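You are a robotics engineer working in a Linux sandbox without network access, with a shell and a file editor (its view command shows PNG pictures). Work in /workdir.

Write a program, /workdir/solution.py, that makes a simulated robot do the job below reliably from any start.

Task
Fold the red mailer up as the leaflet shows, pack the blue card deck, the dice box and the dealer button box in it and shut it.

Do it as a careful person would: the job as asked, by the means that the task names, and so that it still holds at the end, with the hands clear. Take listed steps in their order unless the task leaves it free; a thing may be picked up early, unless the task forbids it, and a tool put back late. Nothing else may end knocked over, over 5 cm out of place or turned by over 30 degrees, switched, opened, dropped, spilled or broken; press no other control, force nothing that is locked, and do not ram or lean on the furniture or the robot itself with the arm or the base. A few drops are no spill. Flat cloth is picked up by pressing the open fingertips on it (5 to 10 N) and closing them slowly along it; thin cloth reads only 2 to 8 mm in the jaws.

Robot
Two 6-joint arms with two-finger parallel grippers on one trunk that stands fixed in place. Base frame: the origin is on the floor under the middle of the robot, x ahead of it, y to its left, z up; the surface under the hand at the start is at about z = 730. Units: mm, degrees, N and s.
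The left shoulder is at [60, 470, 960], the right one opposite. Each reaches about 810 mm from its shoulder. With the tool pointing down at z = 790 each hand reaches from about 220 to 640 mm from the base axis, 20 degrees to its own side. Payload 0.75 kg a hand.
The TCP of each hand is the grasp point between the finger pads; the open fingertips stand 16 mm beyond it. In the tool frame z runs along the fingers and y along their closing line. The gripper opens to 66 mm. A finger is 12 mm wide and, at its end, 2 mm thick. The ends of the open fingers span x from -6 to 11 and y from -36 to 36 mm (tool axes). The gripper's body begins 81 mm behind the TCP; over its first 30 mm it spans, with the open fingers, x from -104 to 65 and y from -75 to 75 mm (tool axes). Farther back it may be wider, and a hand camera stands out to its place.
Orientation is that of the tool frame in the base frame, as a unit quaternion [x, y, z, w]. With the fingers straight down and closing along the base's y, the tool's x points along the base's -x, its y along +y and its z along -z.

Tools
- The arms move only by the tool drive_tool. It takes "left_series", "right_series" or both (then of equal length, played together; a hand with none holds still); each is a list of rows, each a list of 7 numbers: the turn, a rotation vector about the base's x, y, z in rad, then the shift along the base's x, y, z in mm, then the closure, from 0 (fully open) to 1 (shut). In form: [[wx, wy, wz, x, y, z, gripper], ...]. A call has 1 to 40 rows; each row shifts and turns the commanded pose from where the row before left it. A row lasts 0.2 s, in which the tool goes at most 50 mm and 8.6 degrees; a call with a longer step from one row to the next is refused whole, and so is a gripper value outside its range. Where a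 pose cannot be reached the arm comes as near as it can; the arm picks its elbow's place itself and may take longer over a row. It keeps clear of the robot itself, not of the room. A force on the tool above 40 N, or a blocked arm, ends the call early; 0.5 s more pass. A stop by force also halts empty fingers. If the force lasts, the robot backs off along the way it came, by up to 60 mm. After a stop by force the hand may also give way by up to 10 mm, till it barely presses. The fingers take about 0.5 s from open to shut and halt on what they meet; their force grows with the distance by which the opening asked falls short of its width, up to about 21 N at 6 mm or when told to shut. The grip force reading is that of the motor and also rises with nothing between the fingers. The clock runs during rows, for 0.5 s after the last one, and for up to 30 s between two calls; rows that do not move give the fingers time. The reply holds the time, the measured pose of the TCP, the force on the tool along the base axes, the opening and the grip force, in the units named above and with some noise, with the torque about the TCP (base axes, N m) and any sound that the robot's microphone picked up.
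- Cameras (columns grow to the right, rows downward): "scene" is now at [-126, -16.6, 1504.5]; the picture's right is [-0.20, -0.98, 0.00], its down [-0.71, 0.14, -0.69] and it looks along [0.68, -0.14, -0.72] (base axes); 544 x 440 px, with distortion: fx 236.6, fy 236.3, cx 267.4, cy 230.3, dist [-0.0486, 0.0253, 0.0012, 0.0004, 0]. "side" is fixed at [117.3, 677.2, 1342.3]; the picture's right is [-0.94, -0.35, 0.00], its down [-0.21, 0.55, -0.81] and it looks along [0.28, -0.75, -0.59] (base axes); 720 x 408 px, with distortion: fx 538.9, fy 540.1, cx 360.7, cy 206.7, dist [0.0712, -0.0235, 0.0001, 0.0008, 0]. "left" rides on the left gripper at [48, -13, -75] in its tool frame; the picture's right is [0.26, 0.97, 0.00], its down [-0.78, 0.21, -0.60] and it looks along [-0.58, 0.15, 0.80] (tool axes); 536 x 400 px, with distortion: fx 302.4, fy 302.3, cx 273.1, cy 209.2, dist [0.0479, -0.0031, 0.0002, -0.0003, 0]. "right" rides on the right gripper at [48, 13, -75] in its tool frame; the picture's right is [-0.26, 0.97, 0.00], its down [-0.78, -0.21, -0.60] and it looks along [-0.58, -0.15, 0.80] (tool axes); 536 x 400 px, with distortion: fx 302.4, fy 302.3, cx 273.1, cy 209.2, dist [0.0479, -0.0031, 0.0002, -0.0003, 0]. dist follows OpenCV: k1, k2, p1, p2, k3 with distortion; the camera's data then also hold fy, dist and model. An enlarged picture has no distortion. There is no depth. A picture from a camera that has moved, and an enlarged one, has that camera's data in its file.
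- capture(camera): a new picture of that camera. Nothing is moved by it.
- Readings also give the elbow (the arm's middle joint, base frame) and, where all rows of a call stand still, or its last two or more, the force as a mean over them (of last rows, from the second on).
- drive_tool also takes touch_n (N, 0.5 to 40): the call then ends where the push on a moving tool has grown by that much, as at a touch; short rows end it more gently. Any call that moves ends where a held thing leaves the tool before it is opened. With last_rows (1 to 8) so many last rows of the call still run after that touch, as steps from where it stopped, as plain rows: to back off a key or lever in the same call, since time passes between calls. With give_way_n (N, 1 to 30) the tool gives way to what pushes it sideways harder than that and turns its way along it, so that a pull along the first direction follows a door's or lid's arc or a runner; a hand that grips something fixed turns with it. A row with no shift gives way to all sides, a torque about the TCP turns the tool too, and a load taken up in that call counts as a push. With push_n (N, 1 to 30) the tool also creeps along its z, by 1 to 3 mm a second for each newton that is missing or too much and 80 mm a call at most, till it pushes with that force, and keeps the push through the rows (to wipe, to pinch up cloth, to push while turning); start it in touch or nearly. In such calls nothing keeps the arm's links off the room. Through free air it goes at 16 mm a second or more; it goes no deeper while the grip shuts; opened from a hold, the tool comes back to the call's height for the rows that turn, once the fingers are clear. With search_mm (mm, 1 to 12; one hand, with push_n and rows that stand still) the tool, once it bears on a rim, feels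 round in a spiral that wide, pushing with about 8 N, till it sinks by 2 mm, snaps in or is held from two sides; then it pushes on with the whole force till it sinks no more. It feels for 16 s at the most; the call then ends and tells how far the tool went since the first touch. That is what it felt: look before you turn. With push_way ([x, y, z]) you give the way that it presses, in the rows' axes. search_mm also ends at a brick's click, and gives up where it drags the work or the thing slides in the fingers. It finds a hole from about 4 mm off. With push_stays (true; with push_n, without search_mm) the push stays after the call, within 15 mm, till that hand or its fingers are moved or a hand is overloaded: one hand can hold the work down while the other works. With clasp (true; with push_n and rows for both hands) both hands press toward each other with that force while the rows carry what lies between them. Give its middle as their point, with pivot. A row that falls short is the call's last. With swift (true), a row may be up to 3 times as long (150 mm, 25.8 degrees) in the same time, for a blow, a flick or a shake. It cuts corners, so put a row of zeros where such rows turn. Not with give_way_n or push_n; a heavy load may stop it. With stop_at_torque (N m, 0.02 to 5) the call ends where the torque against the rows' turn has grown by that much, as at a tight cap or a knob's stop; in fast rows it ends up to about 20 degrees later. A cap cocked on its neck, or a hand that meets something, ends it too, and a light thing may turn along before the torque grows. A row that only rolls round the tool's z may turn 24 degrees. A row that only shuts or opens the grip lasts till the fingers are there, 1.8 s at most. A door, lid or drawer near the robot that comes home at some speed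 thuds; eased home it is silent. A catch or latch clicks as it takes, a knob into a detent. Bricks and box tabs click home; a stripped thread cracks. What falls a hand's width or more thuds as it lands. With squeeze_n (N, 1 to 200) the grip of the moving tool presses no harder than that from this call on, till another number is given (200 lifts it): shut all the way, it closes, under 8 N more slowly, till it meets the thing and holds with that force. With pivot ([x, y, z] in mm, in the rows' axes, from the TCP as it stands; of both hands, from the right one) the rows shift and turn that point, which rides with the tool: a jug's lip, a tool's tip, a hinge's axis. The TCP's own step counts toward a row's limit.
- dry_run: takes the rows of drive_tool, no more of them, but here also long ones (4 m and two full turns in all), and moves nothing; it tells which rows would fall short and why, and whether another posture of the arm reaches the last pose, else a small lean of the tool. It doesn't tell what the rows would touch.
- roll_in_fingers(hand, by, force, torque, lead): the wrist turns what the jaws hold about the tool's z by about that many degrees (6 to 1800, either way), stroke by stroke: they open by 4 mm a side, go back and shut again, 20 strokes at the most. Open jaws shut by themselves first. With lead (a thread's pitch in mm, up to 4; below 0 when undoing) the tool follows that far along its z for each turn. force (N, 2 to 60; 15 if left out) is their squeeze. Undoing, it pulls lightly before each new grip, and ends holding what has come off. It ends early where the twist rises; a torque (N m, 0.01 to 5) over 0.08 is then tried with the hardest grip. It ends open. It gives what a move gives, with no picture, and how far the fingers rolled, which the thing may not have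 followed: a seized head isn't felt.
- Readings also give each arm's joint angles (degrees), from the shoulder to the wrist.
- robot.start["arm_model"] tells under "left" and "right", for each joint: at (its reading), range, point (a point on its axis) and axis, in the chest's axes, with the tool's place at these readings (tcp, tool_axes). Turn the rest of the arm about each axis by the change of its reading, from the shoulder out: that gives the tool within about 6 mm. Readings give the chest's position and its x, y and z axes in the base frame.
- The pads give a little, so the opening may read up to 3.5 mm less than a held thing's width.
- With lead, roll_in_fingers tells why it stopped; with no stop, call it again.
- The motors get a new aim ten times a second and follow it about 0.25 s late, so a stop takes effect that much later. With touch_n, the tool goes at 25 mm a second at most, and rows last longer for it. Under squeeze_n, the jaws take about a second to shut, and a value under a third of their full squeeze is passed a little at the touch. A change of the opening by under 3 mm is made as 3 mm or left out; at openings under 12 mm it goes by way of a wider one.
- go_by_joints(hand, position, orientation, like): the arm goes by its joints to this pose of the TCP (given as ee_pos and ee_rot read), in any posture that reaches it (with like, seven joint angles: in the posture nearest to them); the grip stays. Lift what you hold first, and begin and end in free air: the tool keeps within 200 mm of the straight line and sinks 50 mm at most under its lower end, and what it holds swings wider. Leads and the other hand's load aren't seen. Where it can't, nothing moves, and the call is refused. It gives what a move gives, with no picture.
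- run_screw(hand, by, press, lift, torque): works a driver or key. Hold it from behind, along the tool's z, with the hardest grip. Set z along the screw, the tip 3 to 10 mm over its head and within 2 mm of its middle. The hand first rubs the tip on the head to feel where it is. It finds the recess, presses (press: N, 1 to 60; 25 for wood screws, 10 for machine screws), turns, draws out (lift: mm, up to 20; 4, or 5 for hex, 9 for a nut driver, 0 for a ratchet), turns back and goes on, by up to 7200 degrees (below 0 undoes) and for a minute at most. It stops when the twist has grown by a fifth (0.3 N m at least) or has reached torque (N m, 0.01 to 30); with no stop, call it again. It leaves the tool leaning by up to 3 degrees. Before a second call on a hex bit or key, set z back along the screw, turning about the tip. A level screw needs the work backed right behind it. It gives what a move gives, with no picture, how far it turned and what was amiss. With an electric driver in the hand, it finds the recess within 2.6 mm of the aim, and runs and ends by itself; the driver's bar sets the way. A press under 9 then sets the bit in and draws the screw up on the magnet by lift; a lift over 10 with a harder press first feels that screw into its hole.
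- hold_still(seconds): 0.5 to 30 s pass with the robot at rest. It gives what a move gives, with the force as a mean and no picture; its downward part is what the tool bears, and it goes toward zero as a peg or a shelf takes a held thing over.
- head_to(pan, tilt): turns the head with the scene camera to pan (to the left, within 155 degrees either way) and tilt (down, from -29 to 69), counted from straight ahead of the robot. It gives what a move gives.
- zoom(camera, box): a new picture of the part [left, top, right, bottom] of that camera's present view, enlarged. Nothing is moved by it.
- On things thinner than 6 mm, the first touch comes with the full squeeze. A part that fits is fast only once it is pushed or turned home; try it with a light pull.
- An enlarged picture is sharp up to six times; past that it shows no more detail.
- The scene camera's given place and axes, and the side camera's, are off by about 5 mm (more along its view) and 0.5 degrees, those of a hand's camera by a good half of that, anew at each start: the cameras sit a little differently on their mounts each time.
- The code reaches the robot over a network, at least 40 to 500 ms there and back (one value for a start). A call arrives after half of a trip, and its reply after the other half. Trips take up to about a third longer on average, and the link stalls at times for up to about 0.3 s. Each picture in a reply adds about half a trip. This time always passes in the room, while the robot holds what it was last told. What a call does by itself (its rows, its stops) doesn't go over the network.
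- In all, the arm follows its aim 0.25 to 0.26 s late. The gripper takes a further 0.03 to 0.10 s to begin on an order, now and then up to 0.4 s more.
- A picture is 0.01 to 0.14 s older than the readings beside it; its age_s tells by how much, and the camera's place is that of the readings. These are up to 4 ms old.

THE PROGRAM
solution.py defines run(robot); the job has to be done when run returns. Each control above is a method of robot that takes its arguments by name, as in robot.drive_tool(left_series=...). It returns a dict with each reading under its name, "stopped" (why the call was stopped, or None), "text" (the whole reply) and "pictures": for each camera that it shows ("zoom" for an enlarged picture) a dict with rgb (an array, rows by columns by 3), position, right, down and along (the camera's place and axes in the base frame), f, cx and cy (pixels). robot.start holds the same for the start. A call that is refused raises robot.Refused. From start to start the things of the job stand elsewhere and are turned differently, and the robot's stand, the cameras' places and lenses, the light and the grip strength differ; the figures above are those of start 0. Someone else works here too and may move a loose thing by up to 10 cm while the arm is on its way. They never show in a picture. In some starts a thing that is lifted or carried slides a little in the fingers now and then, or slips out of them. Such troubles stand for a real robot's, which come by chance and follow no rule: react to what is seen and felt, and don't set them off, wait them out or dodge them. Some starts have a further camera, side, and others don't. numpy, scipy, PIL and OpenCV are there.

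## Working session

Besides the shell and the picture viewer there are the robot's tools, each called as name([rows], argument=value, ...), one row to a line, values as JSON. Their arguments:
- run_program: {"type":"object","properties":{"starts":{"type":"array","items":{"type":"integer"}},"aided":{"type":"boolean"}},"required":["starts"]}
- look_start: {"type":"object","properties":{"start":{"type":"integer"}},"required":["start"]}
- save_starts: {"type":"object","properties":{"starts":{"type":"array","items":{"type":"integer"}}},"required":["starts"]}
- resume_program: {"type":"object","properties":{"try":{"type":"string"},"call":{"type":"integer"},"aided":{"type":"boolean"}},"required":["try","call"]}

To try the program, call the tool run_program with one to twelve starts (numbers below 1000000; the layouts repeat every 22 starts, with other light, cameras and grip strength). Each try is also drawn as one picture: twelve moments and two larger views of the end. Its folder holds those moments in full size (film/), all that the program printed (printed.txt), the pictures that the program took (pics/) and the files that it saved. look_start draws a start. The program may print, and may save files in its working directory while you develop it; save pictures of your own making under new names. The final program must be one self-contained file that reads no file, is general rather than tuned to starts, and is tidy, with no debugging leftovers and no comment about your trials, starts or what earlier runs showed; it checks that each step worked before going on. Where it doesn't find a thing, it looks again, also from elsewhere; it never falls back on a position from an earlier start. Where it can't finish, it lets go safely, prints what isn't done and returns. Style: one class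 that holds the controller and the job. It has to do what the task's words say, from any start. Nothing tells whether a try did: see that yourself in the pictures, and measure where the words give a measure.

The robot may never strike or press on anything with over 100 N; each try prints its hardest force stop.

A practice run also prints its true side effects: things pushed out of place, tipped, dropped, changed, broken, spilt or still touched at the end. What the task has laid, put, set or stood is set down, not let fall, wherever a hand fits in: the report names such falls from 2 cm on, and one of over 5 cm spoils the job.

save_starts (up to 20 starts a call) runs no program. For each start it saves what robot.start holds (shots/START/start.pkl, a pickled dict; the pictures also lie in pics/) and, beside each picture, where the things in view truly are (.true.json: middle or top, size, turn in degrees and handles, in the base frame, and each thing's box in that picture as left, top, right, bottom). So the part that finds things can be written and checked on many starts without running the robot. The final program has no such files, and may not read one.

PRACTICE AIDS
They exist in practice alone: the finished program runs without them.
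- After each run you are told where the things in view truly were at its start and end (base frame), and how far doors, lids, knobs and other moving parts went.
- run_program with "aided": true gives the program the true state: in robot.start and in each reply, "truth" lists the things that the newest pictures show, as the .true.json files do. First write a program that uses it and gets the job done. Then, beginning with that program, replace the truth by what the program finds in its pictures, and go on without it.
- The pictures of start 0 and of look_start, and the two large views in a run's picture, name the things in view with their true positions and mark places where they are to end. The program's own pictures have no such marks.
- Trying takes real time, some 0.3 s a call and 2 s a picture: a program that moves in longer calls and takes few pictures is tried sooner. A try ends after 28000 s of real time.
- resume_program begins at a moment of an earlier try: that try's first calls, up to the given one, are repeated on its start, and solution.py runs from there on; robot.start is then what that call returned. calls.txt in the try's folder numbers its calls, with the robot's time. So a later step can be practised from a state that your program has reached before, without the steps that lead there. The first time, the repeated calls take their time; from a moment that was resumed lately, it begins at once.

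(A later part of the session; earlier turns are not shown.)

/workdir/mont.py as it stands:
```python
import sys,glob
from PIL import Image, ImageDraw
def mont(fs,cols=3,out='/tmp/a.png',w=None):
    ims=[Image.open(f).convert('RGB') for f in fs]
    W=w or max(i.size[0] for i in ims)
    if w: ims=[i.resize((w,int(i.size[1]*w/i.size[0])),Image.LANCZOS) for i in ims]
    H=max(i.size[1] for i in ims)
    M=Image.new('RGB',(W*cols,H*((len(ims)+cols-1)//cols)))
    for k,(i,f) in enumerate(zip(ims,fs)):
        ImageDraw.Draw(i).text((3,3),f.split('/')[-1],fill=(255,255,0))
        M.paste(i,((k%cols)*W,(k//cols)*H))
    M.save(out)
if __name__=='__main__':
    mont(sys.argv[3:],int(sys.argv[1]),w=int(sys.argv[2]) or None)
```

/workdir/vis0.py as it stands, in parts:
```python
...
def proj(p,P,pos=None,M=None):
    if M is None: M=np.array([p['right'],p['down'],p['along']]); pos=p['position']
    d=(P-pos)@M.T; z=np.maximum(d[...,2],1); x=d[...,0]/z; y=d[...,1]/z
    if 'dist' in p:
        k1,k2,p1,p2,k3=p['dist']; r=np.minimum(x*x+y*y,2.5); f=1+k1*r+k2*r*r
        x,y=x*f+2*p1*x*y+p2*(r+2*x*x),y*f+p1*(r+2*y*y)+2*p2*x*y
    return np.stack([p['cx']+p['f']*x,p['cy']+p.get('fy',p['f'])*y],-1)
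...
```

View /tmp/a.png

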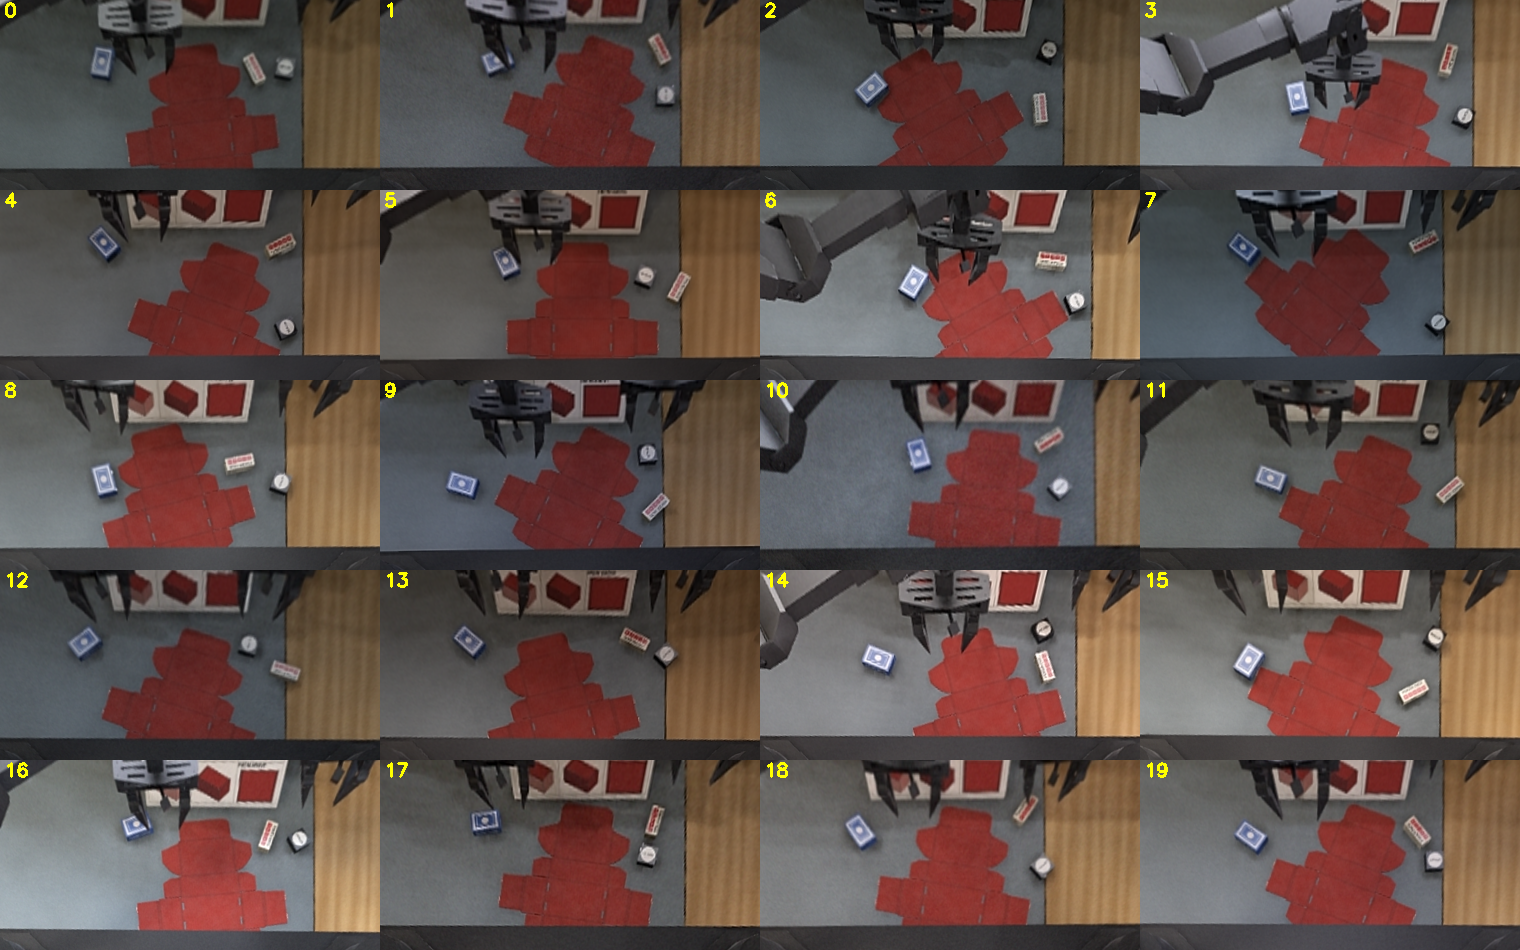

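```bash
cd /workdir; python mont.py 2 720 shots/12/pics/*side.png shots/5/pics/*side.png shots/12/pics/*right.png shots/5/pics/*right.png; ls shots/12/pics; python - <<'EOF'
import json,glob
print(open(glob.glob('shots/12/pics/*scene.true.json')[0]).read()[:1500])
EOF
```

```text
000_left.json
000_left.png
000_left.true.json
000_right.json
000_right.png
000_right.true.json
000_scene.json
000_scene.png
000_scene.true.json
000_side.json
000_side.png
000_side.true.json
{"time_s": 0.0, "things": [{"name": "red mailer", "centre": [264.0, 23.0, 731.0], "size": [196.0, 118.0, 3.0], "yaw": -108.0, "tilt": 0, "foot_top_z": [730.0, 733.0], "box": [202, 267, 264, 299]}, {"name": "blue card deck", "centre": [515.0, 314.0, 739.0], "size": [58.0, 89.0, 18.0], "yaw": -142.0, "tilt": 0, "foot_top_z": [730.0, 748.0], "box": [141, 228, 169, 251]}, {"name": "red mailer inside", "top": [268.0, 21.0, 733.0], "size": [152.0, 91.0], "yaw": -108.0}, {"name": "dice box", "centre": [431.0, -311.0, 739.0], "size": [88.0, 36.0, 18.0], "yaw": 71.0, "tilt": 0, "foot_top_z": [730.0, 748.0], "box": [300, 227, 322, 239]}, {"name": "dealer button box", "centre": [515.0, -197.0, 738.0], "size": [54.0, 54.0, 17.0], "yaw": -17.0, "tilt": 0, "foot_top_z": [730.0, 747.0], "box": [273, 216, 286, 229]}, {"name": "red mailer left back ear", "centre": [388.0, 110.0, 731.0], "handles": [[391.0, 131.0, 731.0]], "moves": "turns", "axis": [0.95, -0.3, 0.0], "pivot": [382.0, 85.0, 731.0], "now": 0.0, "shut_open": [90.0, 0.0], "box": [199, 252, 217, 266]}, {"name": "red mailer right lid wing", "centre": [406.0, -140.0, 731.0], "handles": [[410.0, -168.0, 731.0]], "moves": "turns", "axis": [-0.95, 0.3, 0.0], "pivot": [412.0, -116.0, 731.0], "now": 0.0, "shut_open": [90.0, 0.0], "box": [264, 235, 281, 256]}, {"name": "red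 mailer left wall top", "centre": [316.0, 184.0, 731.0], "moves": "turns", "axis": [0.95, -0.3, 0.0], "pivot": [315.0, 181.0, 731.0], "now": 0.0, "shut_open": [90.0, 0.0
```

View /tmp/a.png

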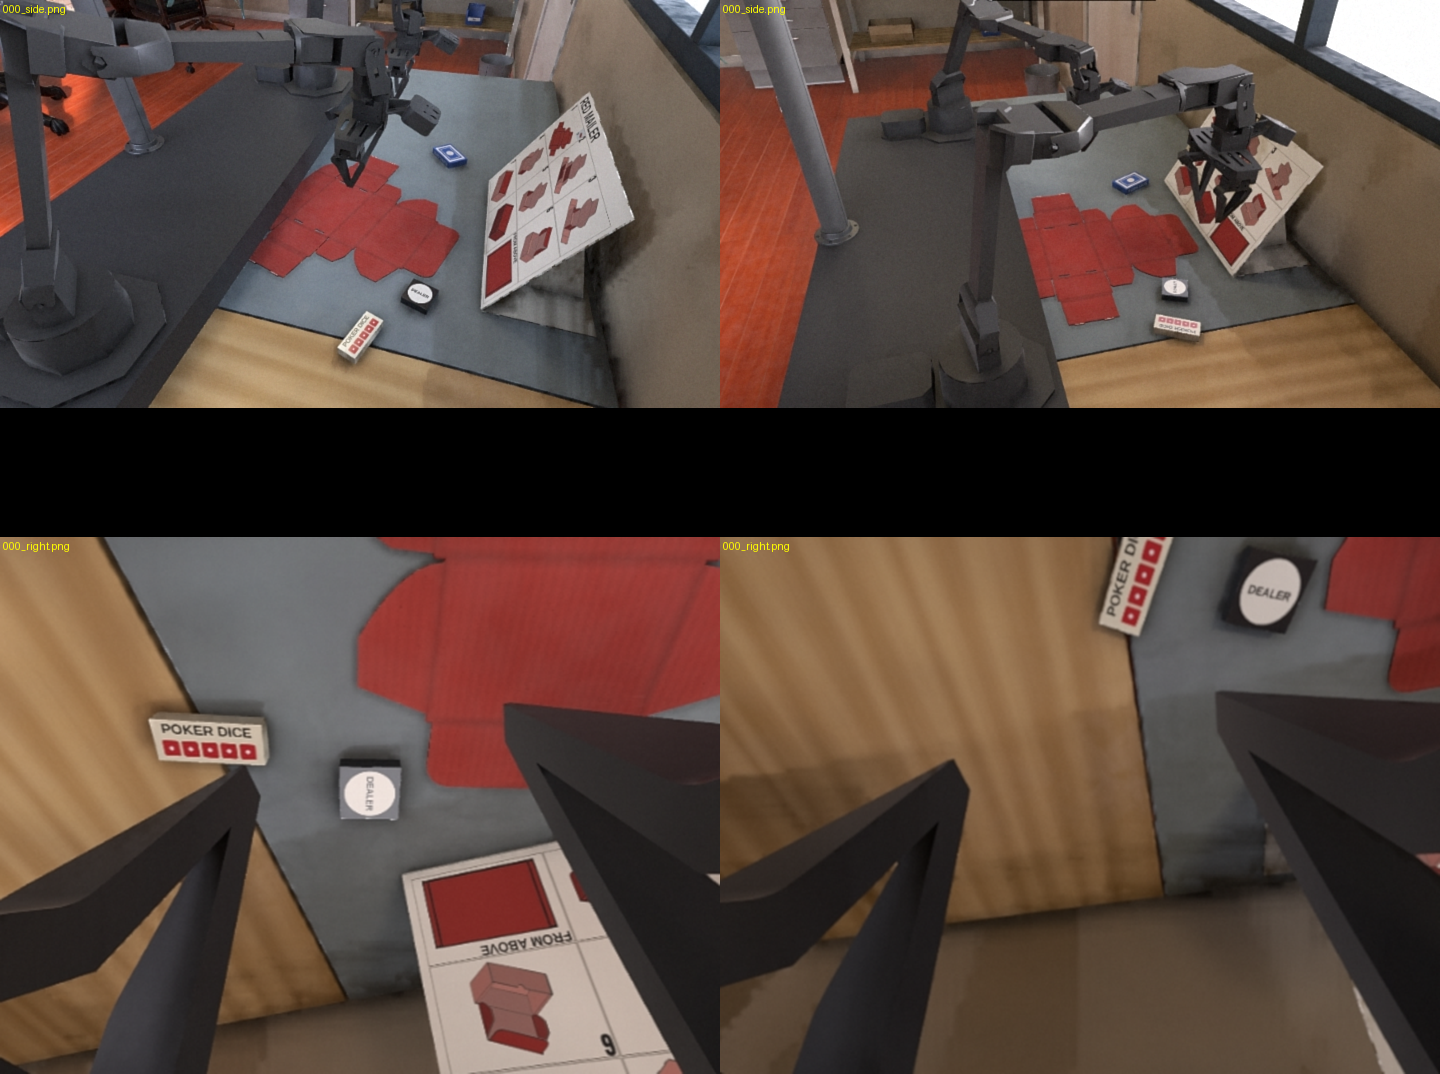

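```bash
cd /workdir; python - <<'EOF'
import pickle,cv2,numpy as np,json,glob
from vis0 import proj
out={n:[] for n in('blue card deck','dice box','dealer button box')}
for k in range(20):
    S=pickle.load(open(f'shots/{k}/start.pkl','rb'))
    for cam in('left','right'):
        p=S['pictures'][cam]
        for t in json.load(open(f'shots/{k}/pics/000_{cam}.true.json'))['things']:
            if t['name'] in out:
                a=np.radians(t['yaw']+90*('deck' in t['name'])); y,x=np.mgrid[-120:120,-140:140]/1.6
                W=np.stack([t['centre'][0]+x*np.cos(a)+y*np.sin(a),t['centre'][1]+x*np.sin(a)-y*np.cos(a),0*x+748],-1); uv=proj(p,W).astype('f4')
                if 30<uv[120,140,0]<500 and 30<uv[120,140,1]<370: out[t['name']].append(cv2.remap(p['rgb'],uv[...,0],uv[...,1],cv2.INTER_CUBIC))
print({k:len(v) for k,v in out.items()})
z=np.zeros((240,280,3),'u1')
cv2.imwrite('/tmp/a.png',np.vstack([np.hstack((v+[z]*6)[:6]) for v in out.values()])[...,::-1])
EOF
```

```text
{'blue card deck': 20, 'dice box': 18, 'dealer button box': 19}
```

View /tmp/a.png

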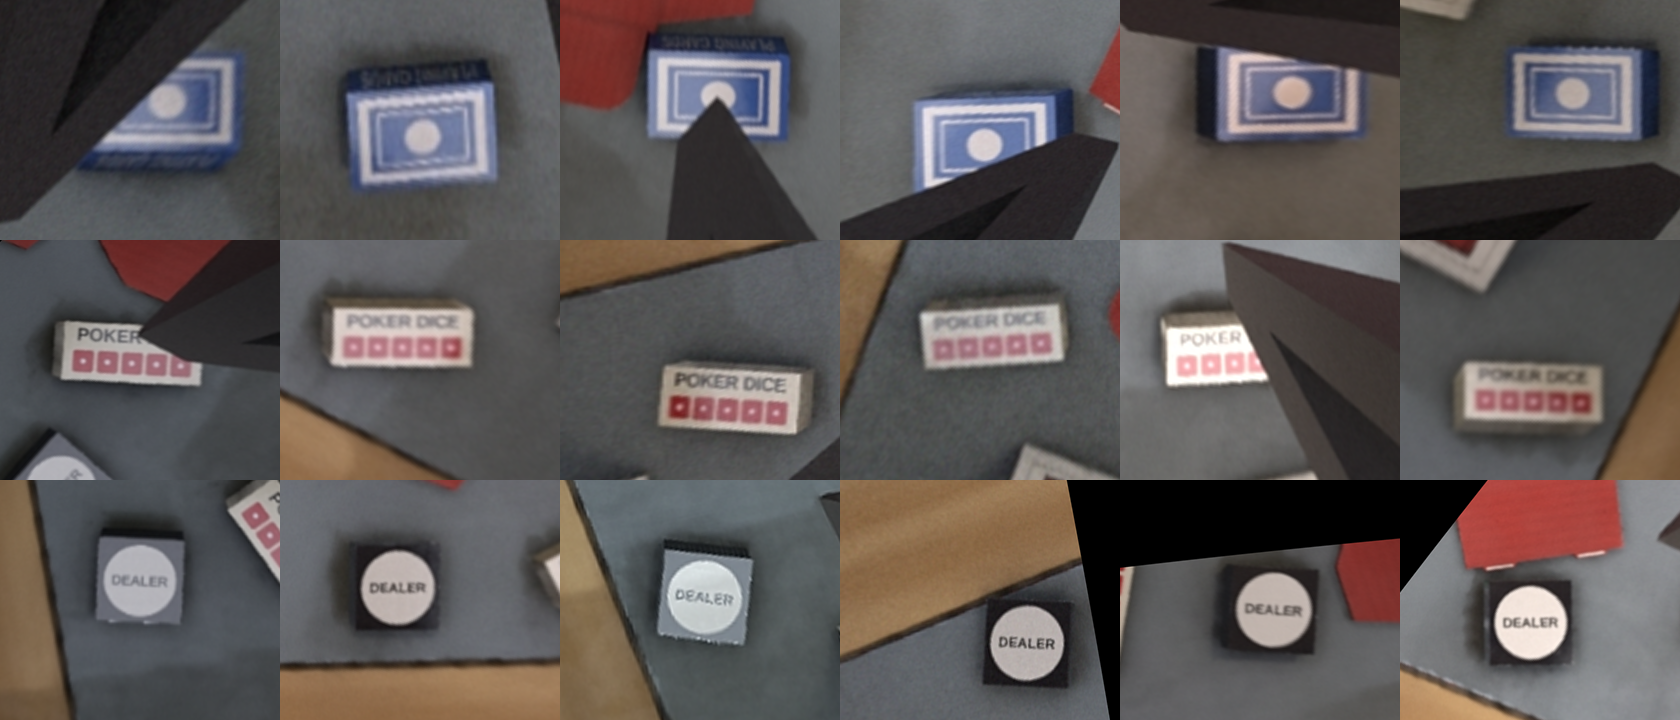

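```bash
cd /workdir && ls
```

```text
ba.py
core.py
dev.py
e1.py
e10.py
e11.py
e12.py
e13.py
e14.py
e15.py
e16.py
e17.py
e18.py
e19.py
e2.py
e20.py
e21.py
e22.py
e23.py
e24.py
e25.py
e26.py
e27.py
e28.py
e29.py
e3.py
e30.py
e31.py
e32.py
e33.py
e34.py
e35.py
e36.py
e37.py
e38.py
e39.py
e4.py
e5.py
e6.py
e7.py
e8.py
e9.py
kin.py
lib0.py
mk.py
mock.py
mont.py
pics
runs
shots
solution.py
start0
vis0.py
```

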